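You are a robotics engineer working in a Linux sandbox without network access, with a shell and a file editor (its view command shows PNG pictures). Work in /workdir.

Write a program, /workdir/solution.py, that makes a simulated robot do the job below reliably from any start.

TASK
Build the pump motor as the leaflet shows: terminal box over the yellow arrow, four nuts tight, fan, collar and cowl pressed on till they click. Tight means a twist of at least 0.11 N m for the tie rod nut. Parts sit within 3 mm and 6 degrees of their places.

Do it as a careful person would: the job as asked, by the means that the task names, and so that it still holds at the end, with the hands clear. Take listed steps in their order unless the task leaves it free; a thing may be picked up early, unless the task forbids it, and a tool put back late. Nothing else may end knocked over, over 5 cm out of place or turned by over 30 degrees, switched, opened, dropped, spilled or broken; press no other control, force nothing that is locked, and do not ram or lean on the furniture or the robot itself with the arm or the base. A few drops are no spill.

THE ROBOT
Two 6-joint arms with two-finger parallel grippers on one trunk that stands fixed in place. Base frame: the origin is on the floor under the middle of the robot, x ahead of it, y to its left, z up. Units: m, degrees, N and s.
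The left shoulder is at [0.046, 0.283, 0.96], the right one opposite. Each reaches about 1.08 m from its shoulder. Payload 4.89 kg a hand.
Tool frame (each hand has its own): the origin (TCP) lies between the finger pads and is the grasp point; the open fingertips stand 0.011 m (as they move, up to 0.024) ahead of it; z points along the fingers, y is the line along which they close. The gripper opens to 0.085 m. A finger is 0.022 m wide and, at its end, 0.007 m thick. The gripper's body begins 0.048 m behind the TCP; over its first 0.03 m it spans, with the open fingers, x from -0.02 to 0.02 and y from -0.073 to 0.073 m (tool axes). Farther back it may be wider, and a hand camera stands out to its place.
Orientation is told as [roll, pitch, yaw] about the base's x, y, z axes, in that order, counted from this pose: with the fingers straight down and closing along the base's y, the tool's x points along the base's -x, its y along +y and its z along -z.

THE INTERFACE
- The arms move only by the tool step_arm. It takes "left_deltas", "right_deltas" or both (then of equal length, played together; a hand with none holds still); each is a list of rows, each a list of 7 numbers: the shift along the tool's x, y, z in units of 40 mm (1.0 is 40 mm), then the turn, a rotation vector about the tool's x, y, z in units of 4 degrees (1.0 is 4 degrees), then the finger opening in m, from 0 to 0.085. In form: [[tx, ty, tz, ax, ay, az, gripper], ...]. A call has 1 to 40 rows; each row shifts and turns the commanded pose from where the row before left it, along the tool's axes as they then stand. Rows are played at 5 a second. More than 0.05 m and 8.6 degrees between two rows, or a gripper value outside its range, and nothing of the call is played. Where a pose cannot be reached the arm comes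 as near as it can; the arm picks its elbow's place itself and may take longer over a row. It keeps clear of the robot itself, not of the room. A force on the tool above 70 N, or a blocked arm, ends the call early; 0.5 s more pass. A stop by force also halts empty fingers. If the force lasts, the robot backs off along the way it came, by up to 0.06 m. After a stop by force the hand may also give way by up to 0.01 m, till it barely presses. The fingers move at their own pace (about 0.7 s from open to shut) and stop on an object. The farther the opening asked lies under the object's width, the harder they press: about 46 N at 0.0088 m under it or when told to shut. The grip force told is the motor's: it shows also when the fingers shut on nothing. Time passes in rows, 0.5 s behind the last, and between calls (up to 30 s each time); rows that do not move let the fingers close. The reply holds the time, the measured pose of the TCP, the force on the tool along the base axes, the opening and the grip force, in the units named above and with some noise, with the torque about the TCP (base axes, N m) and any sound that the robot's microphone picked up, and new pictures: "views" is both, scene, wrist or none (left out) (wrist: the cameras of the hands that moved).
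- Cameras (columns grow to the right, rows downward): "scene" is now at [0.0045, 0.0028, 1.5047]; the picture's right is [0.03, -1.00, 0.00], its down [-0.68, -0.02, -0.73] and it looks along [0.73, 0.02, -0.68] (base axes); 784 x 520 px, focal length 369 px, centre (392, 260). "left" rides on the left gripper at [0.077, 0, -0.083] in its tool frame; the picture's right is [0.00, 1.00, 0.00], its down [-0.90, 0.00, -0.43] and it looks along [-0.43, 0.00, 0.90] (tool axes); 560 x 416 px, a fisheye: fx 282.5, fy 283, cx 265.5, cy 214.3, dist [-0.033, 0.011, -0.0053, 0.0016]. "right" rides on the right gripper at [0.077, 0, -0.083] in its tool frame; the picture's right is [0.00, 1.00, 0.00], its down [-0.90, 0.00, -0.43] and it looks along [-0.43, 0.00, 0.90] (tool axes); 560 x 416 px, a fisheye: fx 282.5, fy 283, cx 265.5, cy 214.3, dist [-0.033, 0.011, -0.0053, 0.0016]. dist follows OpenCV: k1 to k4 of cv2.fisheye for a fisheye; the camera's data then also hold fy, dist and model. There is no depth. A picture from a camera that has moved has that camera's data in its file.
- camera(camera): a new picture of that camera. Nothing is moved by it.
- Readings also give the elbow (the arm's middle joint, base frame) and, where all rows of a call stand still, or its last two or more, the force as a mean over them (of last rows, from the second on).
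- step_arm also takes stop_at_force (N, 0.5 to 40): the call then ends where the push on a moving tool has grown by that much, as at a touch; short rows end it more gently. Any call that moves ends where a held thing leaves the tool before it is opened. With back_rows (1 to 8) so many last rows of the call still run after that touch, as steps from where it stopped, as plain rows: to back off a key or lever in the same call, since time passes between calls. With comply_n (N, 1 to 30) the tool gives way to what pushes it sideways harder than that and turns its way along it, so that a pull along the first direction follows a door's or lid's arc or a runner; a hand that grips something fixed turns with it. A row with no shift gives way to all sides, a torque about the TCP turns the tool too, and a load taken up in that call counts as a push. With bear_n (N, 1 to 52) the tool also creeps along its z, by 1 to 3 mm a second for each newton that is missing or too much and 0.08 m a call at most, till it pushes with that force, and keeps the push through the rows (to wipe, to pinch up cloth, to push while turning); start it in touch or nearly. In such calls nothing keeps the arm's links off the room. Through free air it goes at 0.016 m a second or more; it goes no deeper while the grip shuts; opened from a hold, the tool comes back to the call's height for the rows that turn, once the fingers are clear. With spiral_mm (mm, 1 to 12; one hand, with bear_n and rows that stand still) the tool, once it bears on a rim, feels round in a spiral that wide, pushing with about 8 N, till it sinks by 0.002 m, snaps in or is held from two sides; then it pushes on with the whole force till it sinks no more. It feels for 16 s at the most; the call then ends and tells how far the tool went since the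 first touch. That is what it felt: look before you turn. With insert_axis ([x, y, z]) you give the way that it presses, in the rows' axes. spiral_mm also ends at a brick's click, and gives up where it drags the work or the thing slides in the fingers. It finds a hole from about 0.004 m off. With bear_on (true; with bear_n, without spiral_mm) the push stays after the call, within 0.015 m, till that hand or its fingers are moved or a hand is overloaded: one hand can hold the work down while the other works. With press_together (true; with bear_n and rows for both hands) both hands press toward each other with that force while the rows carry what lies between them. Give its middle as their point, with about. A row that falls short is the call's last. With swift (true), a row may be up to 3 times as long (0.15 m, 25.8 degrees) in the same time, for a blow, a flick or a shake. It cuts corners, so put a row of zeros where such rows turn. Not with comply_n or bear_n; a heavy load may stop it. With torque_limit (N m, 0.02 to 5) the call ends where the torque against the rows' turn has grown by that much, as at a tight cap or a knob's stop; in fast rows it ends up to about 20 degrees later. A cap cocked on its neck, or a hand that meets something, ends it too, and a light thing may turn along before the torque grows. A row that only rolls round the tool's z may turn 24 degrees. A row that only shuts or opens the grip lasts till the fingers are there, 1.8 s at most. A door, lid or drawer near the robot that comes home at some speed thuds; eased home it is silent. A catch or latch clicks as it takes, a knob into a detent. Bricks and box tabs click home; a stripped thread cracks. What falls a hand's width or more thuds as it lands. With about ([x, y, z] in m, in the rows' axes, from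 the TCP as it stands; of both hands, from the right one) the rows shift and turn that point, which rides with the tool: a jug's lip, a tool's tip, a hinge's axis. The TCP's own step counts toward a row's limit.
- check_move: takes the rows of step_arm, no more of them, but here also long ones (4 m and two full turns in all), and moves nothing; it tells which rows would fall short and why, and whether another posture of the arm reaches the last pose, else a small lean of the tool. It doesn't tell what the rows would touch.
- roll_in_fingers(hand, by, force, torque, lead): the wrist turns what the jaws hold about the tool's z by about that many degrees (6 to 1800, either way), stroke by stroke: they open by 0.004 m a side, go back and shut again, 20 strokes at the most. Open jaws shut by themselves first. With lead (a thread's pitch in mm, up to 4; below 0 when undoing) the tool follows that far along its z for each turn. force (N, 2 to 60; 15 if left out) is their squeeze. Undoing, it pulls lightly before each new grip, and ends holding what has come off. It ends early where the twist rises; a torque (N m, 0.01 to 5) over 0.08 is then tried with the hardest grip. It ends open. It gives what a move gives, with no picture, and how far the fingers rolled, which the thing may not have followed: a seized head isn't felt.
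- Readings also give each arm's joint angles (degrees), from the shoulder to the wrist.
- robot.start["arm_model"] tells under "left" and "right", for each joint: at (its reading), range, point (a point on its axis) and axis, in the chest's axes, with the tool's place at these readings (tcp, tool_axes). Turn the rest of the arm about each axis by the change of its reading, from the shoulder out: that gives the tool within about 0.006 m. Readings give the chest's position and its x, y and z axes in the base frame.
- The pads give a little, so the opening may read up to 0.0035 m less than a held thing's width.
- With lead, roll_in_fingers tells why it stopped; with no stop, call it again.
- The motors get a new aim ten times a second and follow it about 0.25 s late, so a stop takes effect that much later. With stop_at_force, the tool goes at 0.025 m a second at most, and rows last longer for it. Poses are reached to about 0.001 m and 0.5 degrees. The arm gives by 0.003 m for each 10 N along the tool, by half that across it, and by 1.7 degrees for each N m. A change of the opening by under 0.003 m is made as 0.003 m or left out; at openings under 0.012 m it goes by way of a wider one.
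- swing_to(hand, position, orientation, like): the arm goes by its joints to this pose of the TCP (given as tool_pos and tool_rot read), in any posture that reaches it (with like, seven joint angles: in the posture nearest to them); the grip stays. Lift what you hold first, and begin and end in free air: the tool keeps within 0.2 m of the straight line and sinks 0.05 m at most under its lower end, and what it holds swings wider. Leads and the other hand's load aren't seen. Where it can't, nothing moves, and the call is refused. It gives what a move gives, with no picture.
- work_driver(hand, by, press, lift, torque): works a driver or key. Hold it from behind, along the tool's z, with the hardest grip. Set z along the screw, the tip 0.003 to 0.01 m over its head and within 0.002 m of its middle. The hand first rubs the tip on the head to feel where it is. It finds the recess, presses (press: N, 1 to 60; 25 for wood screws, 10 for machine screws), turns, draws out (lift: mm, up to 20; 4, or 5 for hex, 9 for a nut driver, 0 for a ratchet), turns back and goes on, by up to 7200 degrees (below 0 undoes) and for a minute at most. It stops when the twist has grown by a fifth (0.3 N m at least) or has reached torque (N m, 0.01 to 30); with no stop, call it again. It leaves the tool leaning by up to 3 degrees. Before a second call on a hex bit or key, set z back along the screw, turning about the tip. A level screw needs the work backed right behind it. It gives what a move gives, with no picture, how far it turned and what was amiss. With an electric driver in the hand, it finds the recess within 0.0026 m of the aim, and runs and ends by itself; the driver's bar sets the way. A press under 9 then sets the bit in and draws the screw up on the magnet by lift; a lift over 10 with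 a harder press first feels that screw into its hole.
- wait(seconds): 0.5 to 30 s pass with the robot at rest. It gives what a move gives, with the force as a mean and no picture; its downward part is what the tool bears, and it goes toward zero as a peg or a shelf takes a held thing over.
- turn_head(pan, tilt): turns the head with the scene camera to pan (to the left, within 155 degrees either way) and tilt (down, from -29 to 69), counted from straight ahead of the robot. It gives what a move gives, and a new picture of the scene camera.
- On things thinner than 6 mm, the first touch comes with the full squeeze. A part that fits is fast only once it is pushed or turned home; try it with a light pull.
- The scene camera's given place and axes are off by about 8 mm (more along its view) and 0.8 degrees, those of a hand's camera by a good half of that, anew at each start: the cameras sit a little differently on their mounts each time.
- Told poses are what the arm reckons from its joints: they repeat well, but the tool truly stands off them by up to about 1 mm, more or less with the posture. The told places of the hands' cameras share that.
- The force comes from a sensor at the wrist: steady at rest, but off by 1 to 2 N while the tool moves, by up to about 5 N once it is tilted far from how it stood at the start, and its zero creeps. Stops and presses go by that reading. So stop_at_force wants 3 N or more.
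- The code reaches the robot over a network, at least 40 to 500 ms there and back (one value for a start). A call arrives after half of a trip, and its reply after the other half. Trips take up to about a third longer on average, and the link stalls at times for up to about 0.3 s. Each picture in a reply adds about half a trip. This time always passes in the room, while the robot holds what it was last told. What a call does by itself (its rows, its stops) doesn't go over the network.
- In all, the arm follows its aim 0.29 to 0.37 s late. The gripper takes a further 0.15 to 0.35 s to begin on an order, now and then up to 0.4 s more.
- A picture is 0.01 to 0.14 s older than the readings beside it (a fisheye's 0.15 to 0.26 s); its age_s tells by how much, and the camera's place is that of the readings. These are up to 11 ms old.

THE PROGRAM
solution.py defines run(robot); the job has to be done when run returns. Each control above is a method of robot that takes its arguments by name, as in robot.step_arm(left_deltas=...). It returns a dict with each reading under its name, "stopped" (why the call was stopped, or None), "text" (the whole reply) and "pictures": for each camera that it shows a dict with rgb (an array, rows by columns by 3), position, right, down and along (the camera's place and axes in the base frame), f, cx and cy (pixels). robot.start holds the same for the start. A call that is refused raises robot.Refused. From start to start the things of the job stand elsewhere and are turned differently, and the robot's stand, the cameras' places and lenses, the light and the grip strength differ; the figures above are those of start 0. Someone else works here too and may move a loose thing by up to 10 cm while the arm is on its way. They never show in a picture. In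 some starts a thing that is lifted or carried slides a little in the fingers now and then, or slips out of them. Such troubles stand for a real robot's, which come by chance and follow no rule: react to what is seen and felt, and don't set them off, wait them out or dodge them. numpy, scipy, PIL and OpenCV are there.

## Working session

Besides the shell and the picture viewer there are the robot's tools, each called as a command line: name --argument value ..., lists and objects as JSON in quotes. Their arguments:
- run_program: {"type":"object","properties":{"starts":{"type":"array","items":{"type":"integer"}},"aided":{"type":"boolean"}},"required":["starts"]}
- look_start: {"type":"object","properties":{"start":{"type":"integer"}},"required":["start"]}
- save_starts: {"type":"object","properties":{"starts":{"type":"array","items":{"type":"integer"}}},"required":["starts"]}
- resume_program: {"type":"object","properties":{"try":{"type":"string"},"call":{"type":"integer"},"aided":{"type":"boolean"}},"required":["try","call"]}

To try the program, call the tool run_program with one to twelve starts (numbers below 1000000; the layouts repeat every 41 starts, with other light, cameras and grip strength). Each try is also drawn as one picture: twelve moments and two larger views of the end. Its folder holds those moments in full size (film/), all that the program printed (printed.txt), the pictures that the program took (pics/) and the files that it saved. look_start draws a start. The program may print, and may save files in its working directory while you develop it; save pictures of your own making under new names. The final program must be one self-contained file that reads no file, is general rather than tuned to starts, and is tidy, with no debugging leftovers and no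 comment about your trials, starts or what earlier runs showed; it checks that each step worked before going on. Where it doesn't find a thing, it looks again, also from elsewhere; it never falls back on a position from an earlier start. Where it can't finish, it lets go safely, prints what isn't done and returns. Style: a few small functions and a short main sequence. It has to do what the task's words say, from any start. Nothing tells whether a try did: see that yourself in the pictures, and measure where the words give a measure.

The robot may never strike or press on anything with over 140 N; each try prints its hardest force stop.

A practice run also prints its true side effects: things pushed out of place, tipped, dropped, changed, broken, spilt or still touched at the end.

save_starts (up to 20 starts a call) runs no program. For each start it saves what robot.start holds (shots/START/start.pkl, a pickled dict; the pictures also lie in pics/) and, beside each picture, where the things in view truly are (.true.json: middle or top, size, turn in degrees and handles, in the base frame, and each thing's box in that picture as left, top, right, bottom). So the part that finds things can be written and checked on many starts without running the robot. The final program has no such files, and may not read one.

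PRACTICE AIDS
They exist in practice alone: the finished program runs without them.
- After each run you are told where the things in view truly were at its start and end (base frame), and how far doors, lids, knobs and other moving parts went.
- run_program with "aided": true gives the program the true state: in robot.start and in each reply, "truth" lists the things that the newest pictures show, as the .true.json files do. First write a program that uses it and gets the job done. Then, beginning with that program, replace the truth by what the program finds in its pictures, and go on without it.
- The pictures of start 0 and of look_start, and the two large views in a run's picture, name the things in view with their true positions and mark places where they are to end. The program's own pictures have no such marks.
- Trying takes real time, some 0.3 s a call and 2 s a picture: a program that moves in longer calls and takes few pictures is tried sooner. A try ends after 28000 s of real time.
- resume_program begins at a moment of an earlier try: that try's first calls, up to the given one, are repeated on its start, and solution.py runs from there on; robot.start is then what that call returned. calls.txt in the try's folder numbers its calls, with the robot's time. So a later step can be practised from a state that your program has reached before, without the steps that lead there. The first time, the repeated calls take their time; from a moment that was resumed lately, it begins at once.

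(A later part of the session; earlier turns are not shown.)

```bash
cd /workdir; cat dev/part1.py
```

```text
"""Builds the pump motor on its jig. Lengths are in mm, angles in degrees, forces in N."""
from dataclasses import dataclass, field, replace
from itertools import product

import cv2
import numpy as np
from scipy import ndimage, optimize
from scipy.spatial.transform import Rotation

UP = np.array([0., 0., 1.])
BENCH = 740  # rough height of the bench top; each hand measures it anew on the jig


class Failure(Exception):
    """A step could not be done."""


class Slip(Failure):
    """A part left the fingers."""


# ---------------------------------------------------------------- shapes of the parts

def turn(yaw):
    return Rotation.from_euler('z', yaw, degrees=True).as_matrix()


def tip(lean):
    return Rotation.from_rotvec([*lean, 0], degrees=True).as_matrix()


def wrap(angle, period=360):
    return (angle + period / 2) % period - period / 2


def circle(radius, height, centre=(0, 0), count=60):
    """Edge samples (point, tangent) on a level circle."""
    turns = turn(np.arange(count) * 360 / count)
    return np.stack([turns[..., 0] * radius + (*centre, height), turns[..., 1]], 1)


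def outline(corners, count=8):
    """Edge samples (point, tangent) along a chain of straight edges."""
    corners = np.array(corners, float)
    return np.array([(a + (b - a) * t, (b - a) / np.linalg.norm(b - a))
                     for a, b in zip(corners, corners[1:]) for t in np.linspace(0.12, 0.88, count)])


@dataclass(eq=False)
class Kind:
    """A part's shape, counted from the middle of its foot."""
    name: str
    rings: list  # (radius, height) of the circles that show from above
    shade: list  # (radius, height) of a dark band and of a lighter one
    solids: list  # (x, y, half length, half width, rounding, height) of the room it takes
    marks: list = field(default_factory=list)  # edges that show how it is turned
    period: float = 360  # turn after which the marks repeat
    count: int = 1
    stands: tuple = (0,)  # heights above the bench at which it may lie
    tone: callable = np.mean  # of a colour, by which the bands are told apart

    def __post_init__(self):
        self.circles = np.vstack([circle(*ring) for ring in self.rings])
        self.edges = np.vstack([self.circles, *self.marks])
        self.radius, self.top = max(self.rings)[0], UP * max(height for _, height in self.rings)


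@dataclass(eq=False)
class Part:
    kind: Kind
    foot: np.ndarray
    yaw: float = 0.
    lean: tuple = (0, 0)  # about the base's x and y

    @property
    def top(self):
        return self.foot + tip(self.lean) @ self.kind.top

    def placed(self, edges):
        """These edge samples of its shape, in the base frame."""
        return edges @ (tip(self.lean) @ turn(self.yaw)).T + (self.foot, np.zeros(3))


RODS = [np.array([38.9 * x, 38.9 * y, 0]) for x, y in ((1, 1), (-1, -1), (1, -1), (-1, 1))]
BOLTS = list(product((-72, 72), repeat=2))
JIG = Kind('jig', [(18.4, 51), (23.2, 51), (35.8, 55), (39.2, 55)], [(4, 35), (37.5, 55)],
           [(0, 0, 80, 80, 0, 7), (0, 0, 0, 0, 45, 51), (0, 0, 9, 76, 0, 50),
            *[(*rod[:2], 0, 0, 7, 146) for rod in RODS], *[(*bolt, 0, 0, 6, 13) for bolt in BOLTS]],
           [outline([(80, 80, 7), (-80, 80, 7), (-80, -80, 7), (80, -80, 7), (80, 80, 7)], 12),
            outline([(-52, 0, 7), (-78.5, 16, 7), (-78.5, -16, 7), (-52, 0, 7)], 20)])
WASHER = Kind('wave washer', [(16.9, 2), (13, 2)], [(15, 2), (10, 2)], [(0, 0, 0, 0, 17, 2)],
              [outline([(30, 24, -10), (-30, 24, -10), (-30, -24, -10), (30, -24, -10), (30, 24, -10)])],
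              180, stands=(14, 0), tone=lambda rgb: rgb[1] ** 3 / rgb[0] ** 2)
BEARING = Kind('bearing', [(17.5, 11), (14.3, 11), (10.5, 11), (7.3, 11)], [(4, 11), (12.4, 11)],
               [(0, 0, 0, 0, 17.5, 11)], count=2)
ROTOR = Kind('rotor', [(5.8, 160), (23.4, 98)], [(45, 0), (18, 98)],
             [(0, 0, 0, 0, 26, 100), (0, 0, 0, 0, 8, 160)], stands=(5,))
STATOR = Kind('stator housing', [(44.8, 76), (39.5, 76), (26.8, 68)], [(12, 69), (42, 76)],
              [(0, 0, 0, 0, 52, 76), (-60, 0, 17, 25, 0, 66)],
              [outline([(-46, 25, 65), (-76.5, 25, 65), (-76.5, -25, 65), (-46, -25, 65)], 16),
               outline([(-60.5, 25, 65), (-60.5, -25, 65)], 16)])
SHIELD = Kind('rear end shield', [(22.4, 19), (7.2, 19), (45, 9), (41.8, 13)], [(3, 19), (15, 19)],
              [(0, 0, 0, 0, 60, 19)], [circle(r, 12, rod[:2], 16) for rod in RODS for r in (3.4, 7)], 90)
NUT = Kind('nut', [(2.9, 9), (5.2, 9)], [(1, 9), (4.1, 9)], [(0, 0, 0, 0, 6, 9)],
           [outline([turn(a) @ (5.77, 0, 9) for a in range(0, 361, 60)])], 60, count=4)
TOPPLED_NUT = Kind('nut', [(5.7, 5)], [(9, 5), (2, 8)], [(0, 0, 0, 0, 7, 10)],
                   [outline([(4.5, y, z), (-4.5, y, z), (-4.5, -y, z), (4.5, -y, z), (4.5, y, z)])
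                    for y, z in ((5.77, 5), (2.9, 10))], 90, count=4, tone=lambda rgb: rgb[0] / rgb[1])
FAN = Kind('fan', [(12.1, 22), (5.9, 22), (39.2, 2)], [(3, 22), (9, 22)], [(0, 0, 0, 0, 39, 12), (0, 0, 0, 0, 12, 22)])
COLLAR = Kind('collar', [(11, 8), (6, 8)], [(3, 8), (8.5, 8)], [(0, 0, 0, 0, 11, 8)])
COWL = Kind('cowl', [(26.1, 50), (45.6, 36)], [(15, 50), (75, 0)], [(0, 0, 0, 0, 46, 36), (0, 0, 0, 0, 26, 50)])
STANDS = {ROTOR: replace(ROTOR, solids=[(0, 0, 0, 0, 25, 55), (0, 0, 32, 32, 0, 0)]),
          WASHER: replace(WASHER, solids=[(0, 0, 30, 24, 0, -10), (20, 0, 8, 6, 0, 0), (-20, 0, 8, 6, 0, 0)])}
LARGEST_FIRST = (SHIELD, STATOR, COWL, FAN, ROTOR, BEARING, WASHER, COLLAR, NUT, TOPPLED_NUT)
LEANS = [np.zeros(2)] + [turn(way)[:2, 0] * size for size in (12, 24, 36) for way in range(0, 360, 720 // size)]

# An open finger's outline along the tool's axes, and the hand camera's told place along its own.
FINGER = np.vstack([outline([(10.7, 49.5, 0), (10.7, 49.5, 9)]), outline([(-10.8, 42.8, 6), (-10.8, 42.8, -14)]),
                    outline([(8.6, 49.5, 10.8), (8.6, 42.8, 10.8), (-8.5, 42.8, 10.8)])])
EYE = np.array([0, -33.7, -108.1])


# ---------------------------------------------------------------- seeing

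def sample(image, pixels):
    rows = pixels.reshape(-1, *pixels.shape[-2:]).astype(np.float32)
    values = cv2.remap(image, rows, None, cv2.INTER_LINEAR, borderMode=cv2.BORDER_REPLICATE)
    return values.reshape(*pixels.shape[:-1], -1)


class View:
    """A hand camera's picture. The mount (shift, turn) corrects the camera's told place."""

    def __init__(self, picture, pose, opening, mount):
        self.picture, self.pose, self.opening = picture, pose, opening
        self.image = cv2.GaussianBlur(np.sqrt(picture['rgb'].astype(np.float32)), None, 0.6)
        self.slopes = np.dstack([cv2.Scharr(self.image, -1, *way) / 32 for way in ((1, 0), (0, 1))])
        self.grain = np.median((self.slopes[:250, 100:-100] ** 2).sum(-1))
        self.set_mount(mount)

    def set_mount(self, mount):
        axes = Rotation.from_matrix(np.array([self.picture[key] for key in ('right', 'down', 'along')]).T)
        self.eye = self.pose.at + axes.apply(EYE + mount[:3])
        self.axes = (axes * Rotation.from_rotvec(mount[3:], degrees=True)).as_matrix()
        return self

    def project(self, points):
        lens, local = self.picture, (points - self.eye) @ self.axes
        off = np.hypot(local[..., 0], local[..., 1]) + 1e-9
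        angle = np.arctan2(off, local[..., 2])
        scale = angle * np.polyval([*lens['dist'][::-1], 1], angle ** 2) / off
        return local[..., :2] * scale[..., None] * (lens['f'], lens['fy']) + (lens['cx'], lens['cy'])

    def shows(self, pixels):
        """Which pixels lie inside the lens's circle and clear of the fingers."""
        u, v = pixels[..., 0] - self.picture['cx'], pixels[..., 1] - self.picture['cy']
        return (np.hypot(u, v) < 260) & (pixels[..., 1] > 2) & (v < np.where(np.abs(u) < self.opening, 140, 32))

    def edge_slopes(self, edges):
        """The picture's slope across and along each edge sample, and whether it is in sight."""
        pixels = self.project(edges[:, 0])
        way = self.project(edges[:, 0] + 0.1 * edges[:, 1]) - pixels
        way /= np.linalg.norm(way, axis=-1, keepdims=True) + 1e-12
        du, dv = np.split(sample(self.slopes, pixels), 2, -1)
        across = np.linalg.norm(du * way[:, 1:] - dv * way[:, :1], axis=-1)
        along = np.linalg.norm(du * way[:, :1] + dv * way[:, 1:], axis=-1)
        return across, along, self.shows(pixels)

    def colour(self, points):
        return np.median(sample(self.image, self.project(points)), 0)


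def sharpness(views, part, edges):
    """How strongly the pictures show these edges of the part; it peaks where they lie exactly."""
    edges = part.placed(edges)
    slopes = (view.edge_slopes(edges) for view in views)
    return sum(np.mean(np.sqrt(np.maximum(across - along, 0)) * seen) for across, along, seen in slopes)


def likeness(view, part):
    """Up to 1 where the picture shows the part's circles there, whatever the light."""
    across, along, seen = view.edge_slopes(part.placed(part.kind.circles))
    fits = (across ** 2 - along ** 2) / (across ** 2 + along ** 2 + 6 * view.grain)
    return fits[seen].mean() if seen.mean() > 0.5 else 0.


def shaded(view, part):
    """Whether the picture is dark and light where the part is."""
    dark, light = (part.kind.tone(view.colour(part.placed(circle(*band))[:, 0])) for band in part.kind.shade)
    return light > 1.1 * dark


def recognised(view, part):
    return shaded(view, part) and likeness(view, part) > 0.6


def climb(score, start, step):
    """The nearest top of a score."""
    corners = np.vstack([np.zeros(len(start)), np.eye(len(start))])
    best = optimize.minimize(lambda x: -score(start + x * step), corners[0], method='Nelder-Mead',
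                             options={'initial_simplex': corners, 'xatol': 0.05, 'fatol': 1})
    return start + best.x * step


def fit_lean(views, part):
    """The place and lean of a part that may lie askew. A lean too slight to tell counts as none."""
    def leaning(x):
        return Part(kind, x[:3] - tip(x[3:]) @ kind.top, 0, x[3:])

    def score(x):
        return sharpness(views, leaning(x), kind.circles)

    kind = part.kind
    if kind.radius < 10:
        return part
    leans = [part.lean + 0.75 * lean for lean in LEANS[:7]]
    x = max((climb(score, np.r_[part.top, lean], np.array([0.8, 0.8, 1.5, 3, 3])) for lean in leans), key=score)
    x[3:] *= np.hypot(*x[3:]) > max(2.5, 80 / kind.radius)
    return leaning(x)


def fit(views, part):
    """The part's exact place and turn, from a guess that is good to about a millimetre."""
    def score(edges, foot, yaw=0):
        return sharpness(views, replace(part, foot=foot, yaw=yaw), edges)

    kind = part.kind
    foot = climb(lambda at: score(kind.circles, at), part.foot, 0.6)
    if not kind.marks:
        return replace(part, foot=foot)
    yaw = max(np.arange(0, kind.period, 1.5), key=lambda yaw: score(np.vstack(kind.marks), foot, yaw))
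    pose = climb(lambda x: score(kind.edges, x[:3], x[3]), np.r_[foot, yaw], 0.4)
    return replace(part, foot=pose[:3], yaw=wrap(pose[3], kind.period))


def ring_votes(view, radius, grid):
    """For each point of a flat 1 mm grid, how well the edges round it run along a ring."""
    pixels = view.project(grid)
    seen = view.shows(pixels)
    flat = cv2.GaussianBlur(sample(view.image, pixels), None, 0.7)
    slope = (cv2.Scharr(flat, -1, 0, 1) + 1j * cv2.Scharr(flat, -1, 1, 0)) / 32
    ways = (slope ** 2).sum(-1) * seen / ((np.abs(slope) ** 2).sum(-1) + 6 * view.grain)
    span = np.arange(-int(radius) - 2, int(radius) + 3)
    spokes = span[:, None] + 1j * span
    band = np.maximum(0, 1 - np.abs(np.abs(spokes) - radius))
    kernel = band / band.sum() * np.exp(2j * np.angle(spokes))
    votes = sum(cv2.filter2D(side(ways).astype(np.float32), -1, side(kernel)) for side in (np.real, np.imag))
    return votes, seen / np.linalg.norm(grid - view.eye, axis=-1) ** 4 + 1e-15


def scan(views, middle, reach, number):
    """The likeliest places of a part in a square round this one, the best first, with their votes."""
    margin, axes = int(middle.kind.radius) + 5, tip(middle.lean)
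    span, inner = np.arange(-reach - margin, reach + margin + 1.), (slice(margin, -margin),) * 2
    feet = middle.foot + np.stack(np.meshgrid(span, span, [0], indexing='ij'), -1)[:, :, 0] @ axes.T
    votes, weights = zip(*[ring_votes(view, radius, feet + height * axes[:, 2])
                           for view in views for radius, height in middle.kind.rings])
    total = np.average(votes, 0, weights)[inner]
    peaks = total == ndimage.maximum_filter(total, 11)
    hits = sorted(zip(feet[inner][peaks], total[peaks]), key=lambda hit: -hit[1])
    return [(replace(middle, foot=foot), vote) for foot, vote in hits[:number]]


def find_askew(views, kind, top, reach):
    """The best match for a part that may lean any way, with its top within reach of this point."""
    middles = [Part(kind, top + tip(lean) @ (UP * rise - kind.top), 0, lean)
               for lean in (LEANS if kind.radius > 10 else LEANS[:1]) for rise in range(-reach, reach + 1, 5)]
    hits = sorted((scan(views, middle, reach, 1)[0] for middle in middles), key=lambda hit: -hit[1])
    parts = [fit_lean(views, part) for part, _ in hits[:4]]
    return fit(views, max(parts, key=lambda part: sharpness(views, part, kind.circles) * (np.hypot(*part.lean) < 45)))
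```

```bash
cd /workdir; cat dev/part2.py
```

```text
# ---------------------------------------------------------------- moving

@dataclass
class Pose:
    """Place and axes of a hand's grasp point."""
    at: np.ndarray
    axes: np.ndarray

    def __add__(self, shift):
        return Pose(self.at + shift, self.axes)

    def back(self, distance):
        return self + -distance * self.axes[:, 2]

    def at_height(self, height):
        return self + UP * (height - self.at[2])

    def way_to(self, goal):
        """The shift and the turn, along the tool's axes, that lead to the goal."""
        spin = Rotation.from_matrix(self.axes.T @ goal.axes).as_rotvec(degrees=True)
        return np.array([(goal.at - self.at) @ self.axes, spin])

    def after(self, way):
        return Pose(self.at + self.axes @ way[0], self.axes @ Rotation.from_rotvec(way[1], degrees=True).as_matrix())


def pointing(yaw, tilt, spin=0):
    """Tool axes with the fingers leaning forward by tilt, toward the heading yaw."""
    return Rotation.from_euler('zyz', [spin, -tilt, yaw], degrees=True).as_matrix() @ np.diag([-1., 1., -1.])


def finger_reach(opening):
    """How far the fingertips stand ahead of the grasp point."""
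    return np.sqrt(57 ** 2 - (opening / 2 - 6) ** 2) - 33


class Arm:
    """One arm: the pose it was last told to take (aim), its readings, and what its camera has found."""

    def __init__(self, robot, side):
        self.robot, self.side = robot, side
        self.sign = 1 if side == 'left' else -1
        self.shoulder = 1000 * np.add(robot.start['chest position'], robot.start['arm_model'][side]['point'][0])
        self.mount, self.opening, self.clicked = np.zeros(6), 85, False
        self.jig, self.parts, self.hold = None, [], None
        self.read(robot.start)
        self.aim = self.pose

    def read(self, reply):
        readings = {key[len(self.side) + 1:]: value for key, value in reply.items() if key.startswith(self.side)}
        axes = Rotation.from_euler('xyz', readings['tool_rot'], degrees=True).as_matrix() @ pointing(0, 0)
        self.pose = Pose(1000 * np.array(readings['tool_pos']), axes)
        self.width = 1000 * readings['gripper_width']
        self.force, self.torque = np.array(readings.get('mean force', readings['ft_force'])), readings['torque']
        self.clicked |= 'snap' in str(reply.get('heard'))
        self.stopped = reply['stopped']

    def row(self, way):
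        return [*(way / [[40], [4]]).ravel().tolist(), self.opening / 1000]

    def rows(self, *poses):
        """Rows that carry the aim through these poses, rounded as the robot rounds them."""
        rows = []
        for pose in poses:
            shift, spin = self.aim.way_to(pose)
            way = np.array([shift.round(1), spin.round(2)])
            self.aim = self.aim.after(way)
            rows.append(self.row(way))
        return rows

    def line(self, goal, step=45, eased=False):
        start, way = self.aim, self.aim.way_to(goal)
        count = int(max(np.linalg.norm(way, axis=1) / (step, 8)) * (1.6 if eased else 1)) + 1
        shares = np.arange(1, count + 1) / count
        if eased:
            shares = np.sin(shares * np.pi / 2) ** 2
        return self.rows(*[start.after(way * share) for share in shares])

    def pause(self):
        return self.rows(self.aim)

    def play(self, rows, **options):
        """Plays the rows and tells whether they ran to their end."""
        for first in range(0, len(rows), 40):
            self.read(self.robot.step_arm(**{self.side + '_deltas': rows[first:first + 40]}, **options))
            if self.stopped:
                self.aim = self.pose
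                break
        if self.hold and self.width < min(self.hold.width, self.hold.step.width) - 1.3:
            name, self.hold = self.hold.step.kind.name, None
            raise Slip(f'the {name} slipped out')
        return not self.stopped

    def glide(self, rows, **options):
        """Plays rows that end in free air, where the readings show what the aim is off by."""
        if not self.play(rows, **options):
            return False
        miss = self.aim.way_to(self.pose)
        self.aim = self.aim.after(miss * (1 if np.linalg.norm(miss[0]) > 2 else 0.4))
        return True

    def move(self, goal, step=45):
        while not self.glide(self.line(goal, step, eased=bool(self.hold)) + self.pause()):
            if 'left the tool' not in self.stopped:
                raise Failure(f'the {self.side} arm is blocked')

    def feel(self, goal, step=5):
        """Moves slowly, stops at a touch, and tells whether the way was free."""
        return self.glide(self.line(goal, step), stop_at_force=6)

    def jaws(self, opening):
        self.opening = min(opening, 85)
        self.play(self.pause())

    def look(self):
        self.play(self.pause())
        return View(self.robot.camera(camera=self.side)['pictures'][self.side], self.pose, self.width, self.mount)

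    def heading(self, point):
        return np.degrees(np.arctan2(*(point - self.shoulder)[1::-1]))

    def reaches(self, pose):
        """Whether the arm gets there from above, with a little to spare."""
        pose = pose + turn(self.heading(pose.at))[:, 0] * 6
        above = pose.at_height(self.cruise_height())
        rows = [self.row(self.aim.way_to(above)), self.row(above.way_to(pose))]
        return not any('fall short' in key for key in self.robot.check_move(**{self.side + '_deltas': rows}))

    def cruise_height(self):
        """Height of the grasp point at which the hand and its load clear everything."""
        return BENCH + 192 + max(28, self.hold.hang if self.hold else 0)

    def rise(self):
        if self.aim.at[2] < self.cruise_height() - 1:
            self.move(self.aim.at_height(self.cruise_height()), 25)

    def cruise(self, pose):
        """Goes up, and across to above the pose."""
        self.rise()
        self.move(pose.at_height(max(pose.at[2], self.cruise_height())))

    def approach(self, pose, opening):
        """Brings the open fingers to a pose on the jig, from above where it lies far aside."""
        if np.linalg.norm((self.aim.at - pose.at)[:2]) > 25:
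            self.cruise(pose)
        self.jaws(opening)
        self.feel(pose)

    def park(self):
        self.cruise(Pose(np.array([520, 330 * self.sign, BENCH + 300.]), pointing(0, 0)))


# ---------------------------------------------------------------- finding

def room(points, parts):
    """The least distance from these points to the parts, below zero inside one."""
    least = np.inf
    for part in parts:
        local = np.atleast_2d(points - part.foot) @ turn(part.yaw)
        for x, y, length, width, rounding, height in part.kind.solids:
            out = np.abs(local[:, :2] - (x, y)) - (length, width)
            aside = np.linalg.norm(np.maximum(out, 0), axis=1) + np.minimum(out.max(1), 0) - rounding
            least = min(least, np.maximum(aside, local[:, 2] - height).min())
    return least


def unhidden(views, part, others):
    """The views whose line of sight to the part none of the others blocks."""
    return [view for view in views if room(np.linspace(view.eye, part.top - 3 * UP, 200), others) > 0]


def tour(arm, round_number):
    """Pictures of this arm's half of the bench, from other places in each round."""
    shift = turn(100 * round_number)[:, 0] * 50 * min(round_number, 1)
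    axes = pointing(20 * (round_number % 2) * -arm.sign, 12)
    arm.rise()
    arm.jaws(85)
    views = []
    for x, y in ((690, 330), (880, 330), (880, 120), (690, 120)):
        arm.cruise(Pose(np.array([x, y * arm.sign, BENCH + 250]) + shift, axes))
        views.append(arm.look())
    return views


def sight_jig(view, foot, reach):
    """The jig as one picture shows it."""
    ray = foot + JIG.top - view.eye
    ray /= np.linalg.norm(ray)
    hits = [scan([view], Part(JIG, foot + depth * ray), reach, 1)[0] for depth in (-8, 0, 8)]
    foot = max(hits, key=lambda hit: hit[1])[0].foot
    ways = np.array([*view.axes.T[:2], 4 * ray])
    shift = climb(lambda x: sharpness([view], Part(JIG, foot + x @ ways), JIG.circles), np.zeros(3), 0.5) @ ways
    return Part(JIG, foot + shift)


def sight_finger(view, side):
    """Where the middle of an open finger is, and where the picture shows it."""
    edges = FINGER * (1, side, 1) @ view.pose.axes.T + (view.pose.at, np.zeros(3))
    ways, middle = view.axes.T[:2], edges[:, 0].mean(0)

    def score(x):
        across, along, _ = view.edge_slopes(edges + (x @ ways, np.zeros(3)))
        return np.sqrt(np.maximum(across - along, 0)).sum()

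    return middle, middle + climb(score, max(np.mgrid[-4:4:17j, -4:4:17j].reshape(2, -1).T, key=score), 0.3) @ ways


def solve_mount(views, mount, foot, fingers):
    """The camera's mount and the jig's place on which all these pictures agree."""
    jigs = [(view, sight_jig(view.set_mount(mount), foot, 25)) for view in views]
    sights = [(view, None, jig.top) for view, jig in jigs if likeness(view, jig) > 0.55]
    if len(sights) < 5:
        raise Failure('the jig is not seen well enough')
    sights += [(view, *sight_finger(view, side)) for view in views for side in fingers]
    sights = [(view, known, (shown - view.eye) @ view.axes) for view, known, shown in sights]

    def misses(x):
        errors = [x[:3] / 5, x[3:6] / 0.35]
        for view, known, shown in sights:
            point = (x[6:] + JIG.top if known is None else known) - view.set_mount(x[:6]).eye
            miss, ray = point @ view.axes - shown, shown / np.linalg.norm(shown)
            errors.append((miss - 0.9 * ray * (miss @ ray)) / 0.3)
        return np.concatenate(errors)

    x = optimize.least_squares(misses, np.r_[mount, foot], loss='soft_l1').x
    return x[:6], x[6:]


def find_jig(arm):
    """Finds the jig and sets the hand's camera true on it. Gives the pictures of the bench."""
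    for round_number in range(3):
        views = tour(arm, round_number)
        jigs = [(view, sight_jig(view, np.array([830, 0, BENCH]), 180)) for view in views[2:]]
        view, jig = max(jigs, key=lambda sight: likeness(*sight))
        if likeness(view, jig) > 0.65:
            break
    else:
        raise Failure('the jig was not found')
    close, foot = [], jig.foot
    for yaw, tilt, ahead, aside in ((-55, 20, 0, 0), (-20, 25, 90, 50), (-20, 35, 0, 0), (0, 15, 20, -70),
                                    (30, 30, 100, 0), (55, 20, 0, 40)):
        axes = pointing(arm.heading(foot) + yaw * arm.sign, tilt)
        height = arm.cruise_height() - foot[2] - JIG.top[2] + ahead * axes[2, 0]
        arm.cruise(Pose(foot + JIG.top - axes @ (ahead, aside, height / -axes[2, 2]), axes))
        close.append(arm.look())
    for fingers in ((), (1, -1)):
        arm.mount, foot = solve_mount(views[2:] + close, arm.mount, foot, fingers)
    arm.jig = Part(JIG, foot, fit([view.set_mount(arm.mount) for view in close], Part(JIG, foot)).yaw)
    return [view.set_mount(arm.mount) for view in views]


def guesses(arm, views, kind):
    """The likeliest places of such a part on the arm's half of the bench, beside the parts already found."""
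    for stand in kind.stands:
        hits = scan(views, Part(kind, np.array([830, 200 * arm.sign, arm.jig.foot[2] + stand])), 320, 50)
        parts = [part for part, _ in hits if min(room(part.foot * (1, 1, 0), arm.parts), room(part.top, [arm.jig])) > 0]
        yield from parts[:3 * kind.count + 2]


def missing(job, arm, kind):
    """How many such parts the arm has still to fit and has not found."""
    wanted = [step.kind.name for step in job.todo if step.side == arm.side]
    return wanted.count(kind.name) - [part.kind.name for part in arm.parts].count(kind.name)


def survey(job, arm, views):
    """Notes the loose parts in these pictures that the arm has still to fit."""
    arm.parts = []
    for kind in (kind for kind in LARGEST_FIRST if missing(job, arm, kind)):
        found = []
        for guess in guesses(arm, views, kind):
            part = fit(views, guess)
            free = unhidden(views, part, job.fixed + arm.parts + found)
            if abs(part.foot[2] - guess.foot[2]) < 10 and any(recognised(view, part) for view in free):
                found.append(part)
        found.sort(key=lambda part: -sum(likeness(view, part) for view in views))
        arm.parts += found[:missing(job, arm, kind)]
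    note('survey ' + ' '.join('%s(%d %d %d %d)' % (p.kind.name[:3], *p.foot.round(), p.yaw) for p in arm.parts), arm)


def find_propped(job, arm, views, kind):
    """Such a part where it lies on the bench propped on something, or None."""
    for guess in guesses(arm, views, kind):
        part = find_askew(views, kind, guess.top + UP * 8, 15)
        note('propped? %s lean %s like %s ' % (part.foot.round(1), np.round(part.lean, 1), [round(float(likeness(v, part)), 2) for v in views]), arm)
        free = unhidden(views, part, job.fixed + arm.parts)
        likely = np.hypot(*part.lean) < 45 and sum(likeness(view, part) > 0.53 for view in free) > 1
        if likely and any(recognised(view, part) for view in free):
            return part
    return None


def find_on_jig(arm, seat):
    """The part as it lies on the jig, in its seat or caught above it, or None."""
    views, height = [], arm.cruise_height() + 20 + 0.7 * seat.kind.top[2]
    for yaw, ahead in ((-40, 0), (0, 30), (40, 0)):
        axes = pointing(arm.heading(seat.foot) + yaw, 20)
        arm.cruise(Pose(seat.foot + axes @ (-ahead, 0, (seat.foot[2] - height) / -axes[2, 2]), axes))
        views.append(arm.look())
    reach = 20 + int(0.7 * seat.kind.radius)
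    part = find_askew(views, seat.kind, seat.top + UP * (reach - 5), reach)
    note('fallen %s y%.1f lean %s like %s ' % ((part.foot - seat.foot).round(1), part.yaw, np.round(part.lean, 1), [round(float(likeness(v, part)), 2) for v in views]), arm)
    possible = part.foot[2] > seat.foot[2] - 5
    return part if possible and np.median([likeness(view, part) for view in views]) > 0.42 else None
```

```bash
cd /workdir; cat dev/part3.py
```

```text
# ---------------------------------------------------------------- gripping

LAST_LOOK = 45  # how far short of a grip the hand stops to measure the part
ASKEW = 8  # lean from which a part counts as propped on something
SHIFTS = sorted(np.mgrid[-90:91:30, -90:91:30, :1].reshape(3, -1).T, key=np.linalg.norm)


@dataclass(eq=False)
class Step:
    """How a part is gripped and where it goes."""
    kind: Kind
    side: str
    width: float  # between the pads
    tips: float  # height of the pads' lowest corner above the part's foot
    tilts: tuple  # leans of the fingers, the best first
    seat: np.ndarray  # place of the part's foot on the jig
    slack: float  # how far above that it may stop and still be on its way in
    force: float = 0  # with which it is pushed before it is let go
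    finish: callable = None  # then brings it home, and tells whether it is
    squeeze: float = 0  # opening asked for while it is held
    slides: tuple = (0,)  # shifts of the pads along their width, ahead
    aside: float = 0  # of the grip from the part's axis, to the left


@dataclass
class Hold:
    """A grip: the part as it lay, and the hand's pose, heading, tilt, slide and opening on it."""
    step: Step
    part: Part
    pose: Pose
    yaw: float
    tilt: float
    slide: float
    width: float = 0

    @property
    def hang(self):
        return (self.pose.at - self.part.foot) @ tip(self.part.lean)[:, 2]

    def pose_at(self, foot, yaw):
        """The pose, with the hand at this heading, that puts the part's foot there, upright."""
        turned = turn(yaw - self.yaw) @ tip(self.part.lean).T
        return Pose(foot + turned @ (self.pose.at - self.part.foot), turned @ self.pose.axes)


def as_gripped(part):
    """The part as the fingers are to meet it: a leaning washer is too thin to be held but down at its lowest edge."""
    if part.kind is not WASHER:
        return part
    return Part(WASHER, part.foot - UP * WASHER.radius * np.sin(np.radians(np.hypot(*part.lean))))


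def grip_pose(step, part, yaw, tilt, slide=0):
    if step is HOOK:  # one finger inside the stator's rim and one on its terminal box
        axes, tips = pointing(yaw, tilt, 90), turn(yaw) @ (-56.3, 0, step.tips - 6.5)
    else:
        axes, behind = pointing(yaw, tilt), max(1.5, np.interp(tilt, (0, 10, 25, 33), (11, 5, 3, 1.5)) - slide)
        tips = turn(yaw) @ (-behind, step.aside, step.tips) - 11 * axes[:, 0]
    return Pose(part.foot + tip(part.lean) @ tips, tip(part.lean) @ axes).back(finger_reach(step.width))


def hand_points(pose, opening):
    """Points all over the hand: fingers, linkage, body and camera."""
    half, end = opening / 2, finger_reach(opening)
    boxes = [(-11, 11, half, half + 7, end - 12, end), (-11, 11, half, half + 14, -22, end - 12),
             (-15, 15, half, half + 28, -45, -22), (-19, 19, 0, max(62, half + 28), -95, -45),
             (-53, 53, 0, 20, -200, -88), (-38, 38, 0, 42, -200, -88), (38, 98, 0, 22, -115, -83)]
    points = np.vstack([np.mgrid[x0:x1:12j, y0:y1:8j, z0:z1:5j].reshape(3, -1).T for x0, x1, y0, y1, z0, z1 in boxes])
    return np.vstack([points, points * (1, -1, 1)]) @ pose.axes.T + pose.at


def grip_headings(arm, step, part):
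    heading = arm.heading(part.foot)
    if step is HOOK or part.kind in (NUT, TOPPLED_NUT):
        return [yaw for yaw in part.yaw + part.kind.period * np.arange(-3, 4) if abs(yaw - heading) < 100]
    if part.kind is STATOR:  # beside the terminal box, half way to where it is to be turned
        return [(heading + part.yaw) / 2 + swerve for swerve in (-15, 0, 15)]
    return [heading + swerve for swerve in range(-90, 91, 15)]


def plan_grip(arm, step, parts, obstacles, tried=()):
    """The grip on one of these parts that leaves the hand the most room, or None."""
    plans = []
    for part in (part for part in parts if part.kind is step.kind):
        others = [other for other in obstacles if other is not part]
        for yaw, tilt, slide in product(grip_headings(arm, step, part), step.tilts, step.slides):
            pose = grip_pose(step, as_gripped(part), yaw, tilt, slide)
            hand = np.vstack([hand_points(pose.back(back), step.width + 12) for back in (0, LAST_LOOK)])
            clear, sunk = room(hand, others), max(0, arm.jig.foot[2] - hand[:, 2].min())
            misses = sum(np.linalg.norm(part.foot - old.part.foot) < 15 and abs(yaw - old.yaw) < 25
                         for old in tried if old and (old.tilt, old.slide) == (tilt, slide))
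            awkward = abs(yaw - arm.heading(part.foot)) / 20 + 5 * step.tilts.index(tilt) + abs(slide) / 2
            merit = min(clear, 15) - awkward - 3 * sunk - 8 * misses
            if clear > -2 and sunk < 5:
                plans.append((merit, Hold(step, part, pose, yaw, tilt, slide)))
    return next((plan for _, plan in sorted(plans, key=lambda plan: -plan[0]) if arm.reaches(plan.pose)), None)


def glimpse(arm, part):
    """A new picture, and the part where that shows it."""
    view = arm.look()
    return view, max(scan([view], part, 8, 3), key=lambda hit: hit[1] + 0.3 * shaded(view, hit[0]))[0]


def inspect(arm, plan):
    """Measures the planned part from above and again close up. None where it is no longer there."""
    pose = plan.pose.back(LAST_LOOK)
    arm.rise()
    arm.jaws(plan.step.width + 12)
    arm.cruise(pose + UP * 50)
    far, part = glimpse(arm, plan.part)
    if likeness(far, part) < 0.35 or not arm.feel(pose):
        return None
    near, part = glimpse(arm, part)
    views, ray = [far, near], (part.top - near.eye) / (part.top - near.eye)[2]
    along = [replace(part, foot=part.foot + ray * rise) for rise in np.arange(-4, 4.1, 0.5)]
    part = fit(views, fit_lean(views, max(along, key=lambda part: sharpness(views, part, part.kind.circles))))
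    worse, better = sorted(likeness(view, part) for view in views)
    note('seen %s lean %s %.2f %.2f' % (part.foot.round(1), np.round(part.lean), worse, better), arm, when=any(part.lean) or worse < 0.7)
    if worse < 0.3 or worse + better < 0.9:
        return None
    too_low = min((arm.jig.foot[2] + stand - part.foot[2] for stand in part.kind.stands), key=abs)
    if part.kind is TOPPLED_NUT:  # shows too few edges to tell its depth
        part.foot += ray * too_low
    elif abs(too_low) < 4 and not any(part.lean):  # the bench's height tells the depth as well as the pictures do
        part.foot += ray * too_low / 2
    return part


def release(arm, step):
    arm.hold = None
    arm.jaws(max(arm.width, step.width) + 8)
    arm.move(arm.aim.back(12), 6)


def take(arm, plan, part):
    """Grips the part as it was measured close up, and tells whether it is in the fingers."""
    step = plan.step
    yaw = min(grip_headings(arm, step, part), key=lambda yaw: abs(yaw - plan.yaw))
    pose = grip_pose(step, part, yaw, plan.tilt, plan.slide)
    arm.move(pose.back(LAST_LOOK - 10))
    arm.feel(pose, 4)
    note('touch %.1f' % (arm.pose.at[2] - pose.at[2]), arm, when=bool(arm.stopped))
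    if arm.pose.at[2] > pose.at[2] + 2.5:
        return False
    arm.jaws(step.squeeze)
    if abs(arm.width - step.width) > 1.5:
        release(arm, step)
        return False
    part.foot += pose.axes[:, 1] * pose.way_to(arm.pose)[0, 1]  # the fingers draw it to their middle
    arm.hold = replace(plan, part=part, pose=arm.pose, yaw=yaw, width=arm.width)
    arm.parts.remove(plan.part)
    note('gripped tilt %d slide %d' % (plan.tilt, plan.slide), arm)
    if np.hypot(*part.lean) > ASKEW:  # draws it off whatever it is caught on
        arm.move(arm.aim + tip(part.lean)[:, 2] * (20 + part.kind.top[2] * 0.7), 6)
    return True


def pick(job, arm, step, tried):
    """Plans a grip, notes it among those tried, and tells whether it has taken the part."""
    plan = plan_grip(arm, step, arm.parts, job.fixed + arm.parts, tried)
    part = plan and inspect(arm, plan)
    if part and np.hypot(*part.lean) > ASKEW and not any(plan.part.lean):  # that calls for another grip
        arm.parts[arm.parts.index(plan.part)] = part
        return pick(job, arm, step, tried)
    tried.append(plan)
    return bool(part and grip_headings(arm, step, part)) and take(arm, plan, as_gripped(part))


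def shift_stator(job, arm):
    """Drags the stator by its rim to the nearest place at which it can be hooked, its box toward the arm."""
    if not pick(job, arm, RIM, []):
        return
    hold, others = arm.hold, job.fixed + arm.parts
    base = np.vstack([circle(radius, 3) for radius in (20, 40, 58)])
    for foot in hold.part.foot + SHIFTS:
        goal = Part(STATOR, foot + UP * (arm.jig.foot[2] - foot[2]), arm.heading(foot))
        pose = hold.pose_at(goal.foot, hold.yaw + goal.yaw - hold.part.yaw)
        if room(goal.placed(base)[:, 0], others) > 0 and arm.reaches(pose) and plan_grip(arm, HOOK, [goal], others):
            arm.move(pose, 8)
            break
    release(arm, RIM)


def upend_nut(job, arm, tried):
    """Takes a nut that lies on its side, and sets it down on its face with the hand laid low."""
    if not any(pick(job, arm, UPEND, tried) for _ in range(2)):  # only the width in the jaws tells along from across
        return
    hold, others = arm.hold, job.fixed + arm.parts
    laid = replace(hold, part=replace(hold.part, lean=turn(hold.yaw)[:2, 1] * -65))
    for foot in hold.part.foot + UP * 2 + SHIFTS:
        pose = laid.pose_at(foot, arm.heading(foot) + 90 * arm.sign)  # the wrist stays high, and away from the jig
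        if room(foot, others) > 35 and room(hand_points(pose, 20), others) > 10 and arm.reaches(pose):
            set_down(arm, pose)
            return
    set_down(arm, hold.pose)


def carry(arm, goal):
    """Brings the held part to above the goal."""
    arm.move(arm.aim + UP * 20, 10)
    if arm.hold.step.kind is not ROTOR:
        arm.cruise(goal)
        return
    height = arm.jig.foot[2] + 67 + arm.hold.hang  # too long to lift over the tie rods, it passes between two of them
    gates = [arm.jig.foot + turn(arm.jig.yaw + angle)[:, 0] * 125 for angle in (0, 90, 180, 270)]
    gate = min(gates, key=lambda gate: np.linalg.norm(gate - arm.hold.part.foot))
    arm.move(arm.aim.at_height(height), 15)
    if np.linalg.norm((goal.at - arm.aim.at)[:2]) > 50:
        arm.move(Pose(gate, goal.axes).at_height(height), 20)
    if not arm.feel(goal.at_height(height)):
        raise Failure('the rotor does not pass between the tie rods')


def set_down(arm, pose):
    step = arm.hold.step
    carry(arm, pose)
    arm.feel(pose, 3)
    note('set down', arm, pose)
    release(arm, step)


# ---------------------------------------------------------------- fitting

SEARCH = [np.zeros(3)] + [turn(angle + 30 * (size > 2))[:, 0] * size
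                          for size in (1.1, 2.2) for angle in (0, 180, 60, 240, 120, 300)]
KEYED = (STATOR, SHIELD)  # the terminal box goes over the arrow, the ears over the tie rods


def placing_heading(arm, foot):
    hold = arm.hold
    if hold.step.kind in KEYED:
        return hold.yaw + wrap(arm.jig.yaw - hold.part.yaw, hold.step.kind.period)
    return arm.jig.yaw if arm.side == 'left' else arm.heading(foot)


def insert(arm, foot):
    """Lowers the held part toward its seat, feeling round for the way in where it catches."""
    yaw = placing_heading(arm, foot)
    goal = arm.hold.pose_at(foot, yaw)
    carry(arm, goal)
    for offset in SEARCH:
        spot = goal + turn(yaw) @ offset
        arm.move(spot.at_height(arm.aim.at[2]))
        if arm.aim.at[2] < goal.at[2] + 14 or arm.feel(spot + UP * 10, 4):
            arm.feel(spot, 1.5)
        note('lowered', arm, goal)
        if arm.pose.at[2] < goal.at[2] + arm.hold.step.slack:
            return True
        arm.move(arm.pose + UP * 4)
    return False


def push(arm, force):
    """Presses straight down till this force is reached or something clicks, and eases off."""
    start, rest = arm.aim, arm.force[2]
    for _ in range(20):
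        if arm.force[2] - rest > force or arm.clicked:
            break
        arm.play(arm.line(arm.aim + UP * -3) + arm.pause())
    note('pushed %s' % arm.clicked, arm, start)
    arm.move(start.at_height(arm.pose.at[2] + 0.5), 8)


def press_top(arm, step, part):
    """Presses on the part with the fingertips, and tells by their height whether it is home."""
    tips = replace(step, width=24 if step.width > 40 else 14, tips=step.kind.top[2])
    goal = grip_pose(tips, part, *((arm.jig.yaw, 0) if arm.side == 'left' else (arm.heading(part.foot), 25)))
    arm.cruise(goal + UP * 20)
    arm.approach(goal + UP * 10, tips.width)
    arm.feel(goal + UP * -2, 2)
    push(arm, 40 if arm.side == 'left' else 55)
    note('pressed', arm, goal)
    return arm.pose.at[2] < goal.at[2] + 2


def click_on(arm, step, part):
    if not arm.clicked:
        press_top(arm, step, part)
    return arm.clicked


def look_in(arm, step, part):
    """Looks whether the washer lies on the floor of its pocket."""
    floor = part.foot - UP * 10.5
    for back in (35, 95):
        arm.approach(grip_pose(step, part, arm.jig.yaw, 0).back(back), step.width + 8)
        view = arm.look()
        seen, _ = scan([view], Part(WASHER, floor), 2, 1)[0]
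        note('washer %s %.2f' % ((seen.foot - floor).round(1), likeness(view, seen)), arm)
        if recognised(view, seen):
            return True
    return False


# ---------------------------------------------------------------- nuts

PITCH = 1
TIGHT = 0.13  # N m: what the task asks for, and a margin for the sensor's noise
STROKES = 17  # of a third of a turn each, from a tie rod's tip to just short of the shield


def nut_pose(nut, yaw):
    return grip_pose(replace(NUTS[0], tips=2), nut, yaw, NUTS[0].tilts[0])


def reach_nut(arm, nut):
    """Sets the open fingers round a nut on its tie rod. The nut's yaw is the hand's heading on it."""
    pose = nut_pose(nut, nut.yaw)
    arm.approach(pose.back(20), 18)
    arm.feel(pose)


def swing(arm, nut, yaw, pace, turning):
    """Rows that swing the fingers round a nut to this heading, following the thread where they turn it."""
    rows, count = [], int(np.ceil(abs(yaw - nut.yaw) / pace - 0.01))
    for step in np.diff(np.linspace(nut.yaw, yaw, count + 1)):
        nut.yaw += step
        nut.foot = nut.foot + UP * turning * PITCH * step / 360
        rows += arm.rows(nut_pose(nut, nut.yaw))
    return rows


def run_down(arm, step, nut):
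    """Spins the nut down its thread."""
    heading = nut.yaw = arm.heading(nut.foot)
    nut.foot = nut.foot - UP * 0.5
    reach_nut(arm, nut)
    for _ in range(STROKES):
        arm.opening = 16
        rows = arm.pause() + swing(arm, nut, heading + 60, 24, False) + arm.pause()
        arm.opening = 0
        rows += arm.pause() + swing(arm, nut, heading - 60, 20, True) + arm.pause()
        if not arm.play(rows, swift=True) or arm.width < step.width - 1.5:
            release(arm, step)
            raise Slip('a nut did not stay on its tie rod')
        nut.foot[:2] += 0.05 * arm.force[:2]  # the sideways push shows where the tie rod truly is
    note('stroke %s' % nut.foot.round(1), arm, nut=nut)
    release(arm, step)
    return True


def twist(arm, nut):
    """The mean twist about the nut's axis."""
    readings = []
    for _ in range(4):
        arm.read(arm.robot.wait(seconds=0.5))
        readings.append(arm.torque[2] + np.cross(arm.pose.at - nut.foot, arm.force)[2] / 1000)
    return np.mean(readings)


def turn_home(arm, nut, last):
    """Turns the gripped nut, to this heading at most. Tells whether its corners began to force the jaws apart."""
    narrowest, flats = arm.width, NUTS[0].width
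    note('%.1f' % narrowest, arm, log=True)
    while nut.yaw > last and arm.width > flats - 1.5:
        arm.play(swing(arm, nut, nut.yaw - 6, 6, True))
        narrowest = min(narrowest, arm.width)
        note('%d' % round(10 * arm.width - 100), arm, log=True)
        if arm.width > max(narrowest + 0.25, flats + 0.65):
            nut.yaw += 9  # the nut lags behind the jaws by now
            return True
    return False


def tighten(arm, nut):
    """Turns a nut till it stands fast, and measures the twist that it then bears."""
    heading = arm.heading(nut.foot)
    for _ in range(10):
        nut.yaw = heading + 30 + wrap(nut.yaw - heading - 30, 60)
        reach_nut(arm, nut)
        arm.jaws(0)
        fast = turn_home(arm, nut, heading - 60)
        loaded = twist(arm, nut)
        arm.jaws(18)
        borne = loaded - twist(arm, nut)
        note('twist %.2f %s yaw %d' % (borne, fast, nut.yaw), arm, nut=nut)
        arm.move(arm.aim.back(20))
        if fast and borne > TIGHT:
            return
    raise Failure('a nut does not get tight')


# ---------------------------------------------------------------- the job

HOOK = Step(STATOR, 'right', 40.8, 66, (18,), UP * 52, 3.5, 14, squeeze=20)
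RIM = replace(HOOK, width=5.5, tips=68, tilts=(33, 45), squeeze=0, aside=-42)
UPEND = Step(TOPPLED_NUT, 'right', 11.8, 1, (0,), None, 0, slides=(-7.5,))
CORE = [Step(WASHER, 'left', 34, -1, (0, 10, 20), UP * 52.5, 4, 0, look_in, squeeze=32, slides=(0, -7, 7)),
        Step(BEARING, 'left', 35, 3, (0,), UP * 44, 6.5, 14, press_top),
        Step(ROTOR, 'left', 12, 132, (0,), UP * 18, 6, 14),
        HOOK,
        Step(BEARING, 'left', 35, 1, (0, 15), UP * 126, 5, 14),
        Step(SHIELD, 'left', 45.7, 9, (0, 10, 20), UP * 124, 7.5, 14, press_top)]
NUTS = [Step(NUT, 'right', 10, 1.5, (33,), rod + UP * 142, 1.3, 0, run_down) for rod in RODS]
TOP = [Step(FAN, 'right', 24, 12, (25,), UP * 146, 5, 42, click_on),
       Step(COLLAR, 'right', 22, 1.5, (25,), UP * 168.5, 4, 42, click_on),
       Step(COWL, 'right', 52, 35, (30, 38), UP * 133, 6, 42, click_on)]


class Job:
    """The two arms, the one at work, the steps still to do and what stands fixed on the bench."""

    def __init__(self, robot):
        self.arms = {side: Arm(robot, side) for side in ('left', 'right')}
        self.arm, self.todo, self.fixed = self.arms['right'], CORE + NUTS + TOP, []

    def use(self, side):
        """The arm of this side, with the other one out of its way."""
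        if self.arm.side != side:
            self.arm.park()
            self.arm = self.arms[side]
        return self.arm


def look_round(job):
    for side in ('right', 'left'):
        arm = job.use(side)
        views = find_jig(arm)
        job.fixed = [arm.jig]
        note('jig %s %.1f' % (arm.jig.foot.round(1), arm.jig.yaw), arm)
        survey(job, arm, views)
        job.fixed += [replace(part, kind=STANDS[part.kind]) for part in arm.parts if part.kind in STANDS]


def bring(job, arm, step, seat, tried):
    """Picks a part up, sets it on its way in and lets go. Tells whether that worked."""
    if not pick(job, arm, step, tried):
        note('miss %s' % (tried[-1] and (tried[-1].part.foot.round(), round(tried[-1].yaw), tried[-1].tilt),), arm)
        if step.kind is NUT:
            upend_nut(job, arm, tried)
        elif step is HOOK and tried[-1] is None:
            shift_stator(job, arm)
        return False
    if not insert(arm, seat.foot):
        set_down(arm, arm.hold.pose)
        return False
    arm.hold = None
    if step.force:
        push(arm, step.force)
    release(arm, step)
    return True


def look_again(job, arm, step, seat, round_number):
    """Looks over the bench anew, and on the jig where the part is missing. Tells whether it fell into its place."""
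    views = tour(arm, round_number)
    survey(job, arm, views)
    if not missing(job, arm, step.kind):
        return False
    fallen = (step.kind is not WASHER and find_on_jig(arm, seat)) or find_propped(job, arm, views, step.kind)
    if not fallen:
        return step.kind is WASHER  # its own step looks for it in the pocket
    off = fallen.foot - seat.foot
    turned = step.kind in KEYED and abs(wrap(fallen.yaw - seat.yaw, step.kind.period)) > 3
    if np.hypot(*off[:2]) < 2.5 and off[2] < step.slack and np.hypot(*fallen.lean) < 4 and not turned:
        return True
    arm.parts = [fallen] + [part for part in arm.parts if part.kind is not step.kind]
    return False


def mount(job, step):
    """Fits a part. One that is not where it was, gets away or does not go in is looked for and taken up anew."""
    arm, tried = job.use(step.side), []
    for attempt in range(10):
        seat, arm.clicked = Part(step.kind, arm.jig.foot + turn(arm.jig.yaw) @ step.seat, arm.jig.yaw), False
        try:
            fell_in = attempt > 0 and look_again(job, arm, step, seat, attempt - 1)
            if (fell_in or bring(job, arm, step, seat, tried)) and (not step.finish or step.finish(arm, step, seat)):
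                job.fixed.append(seat)
                job.todo.remove(step)
                return seat
        except Slip as slip:
            print(f'Looking again: {slip}.')
            note('SLIP', arm)
    raise Failure(f'the {step.kind.name} could not be fitted')


def build(job):
    look_round(job)
    for step in CORE:
        mount(job, step)
    nuts = [mount(job, step) for step in NUTS]
    for nut in nuts + nuts:  # crosswise, and all once more
        tighten(job.arm, nut)
    for step in TOP:
        mount(job, step)


def run(robot):
    job = Job(robot)
    try:
        build(job)
        print('Done: the motor is built.')
    except (Failure, robot.Refused) as trouble:
        print(f'Not done: {trouble}. Still to fit:', ', '.join(step.kind.name for step in job.todo))
    try:
        if job.arm.hold:
            set_down(job.arm, job.arm.hold.pose)
        job.arm.park()
    except (Failure, robot.Refused) as trouble:
        print(f'The hand could not be taken clear: {trouble}.')
```

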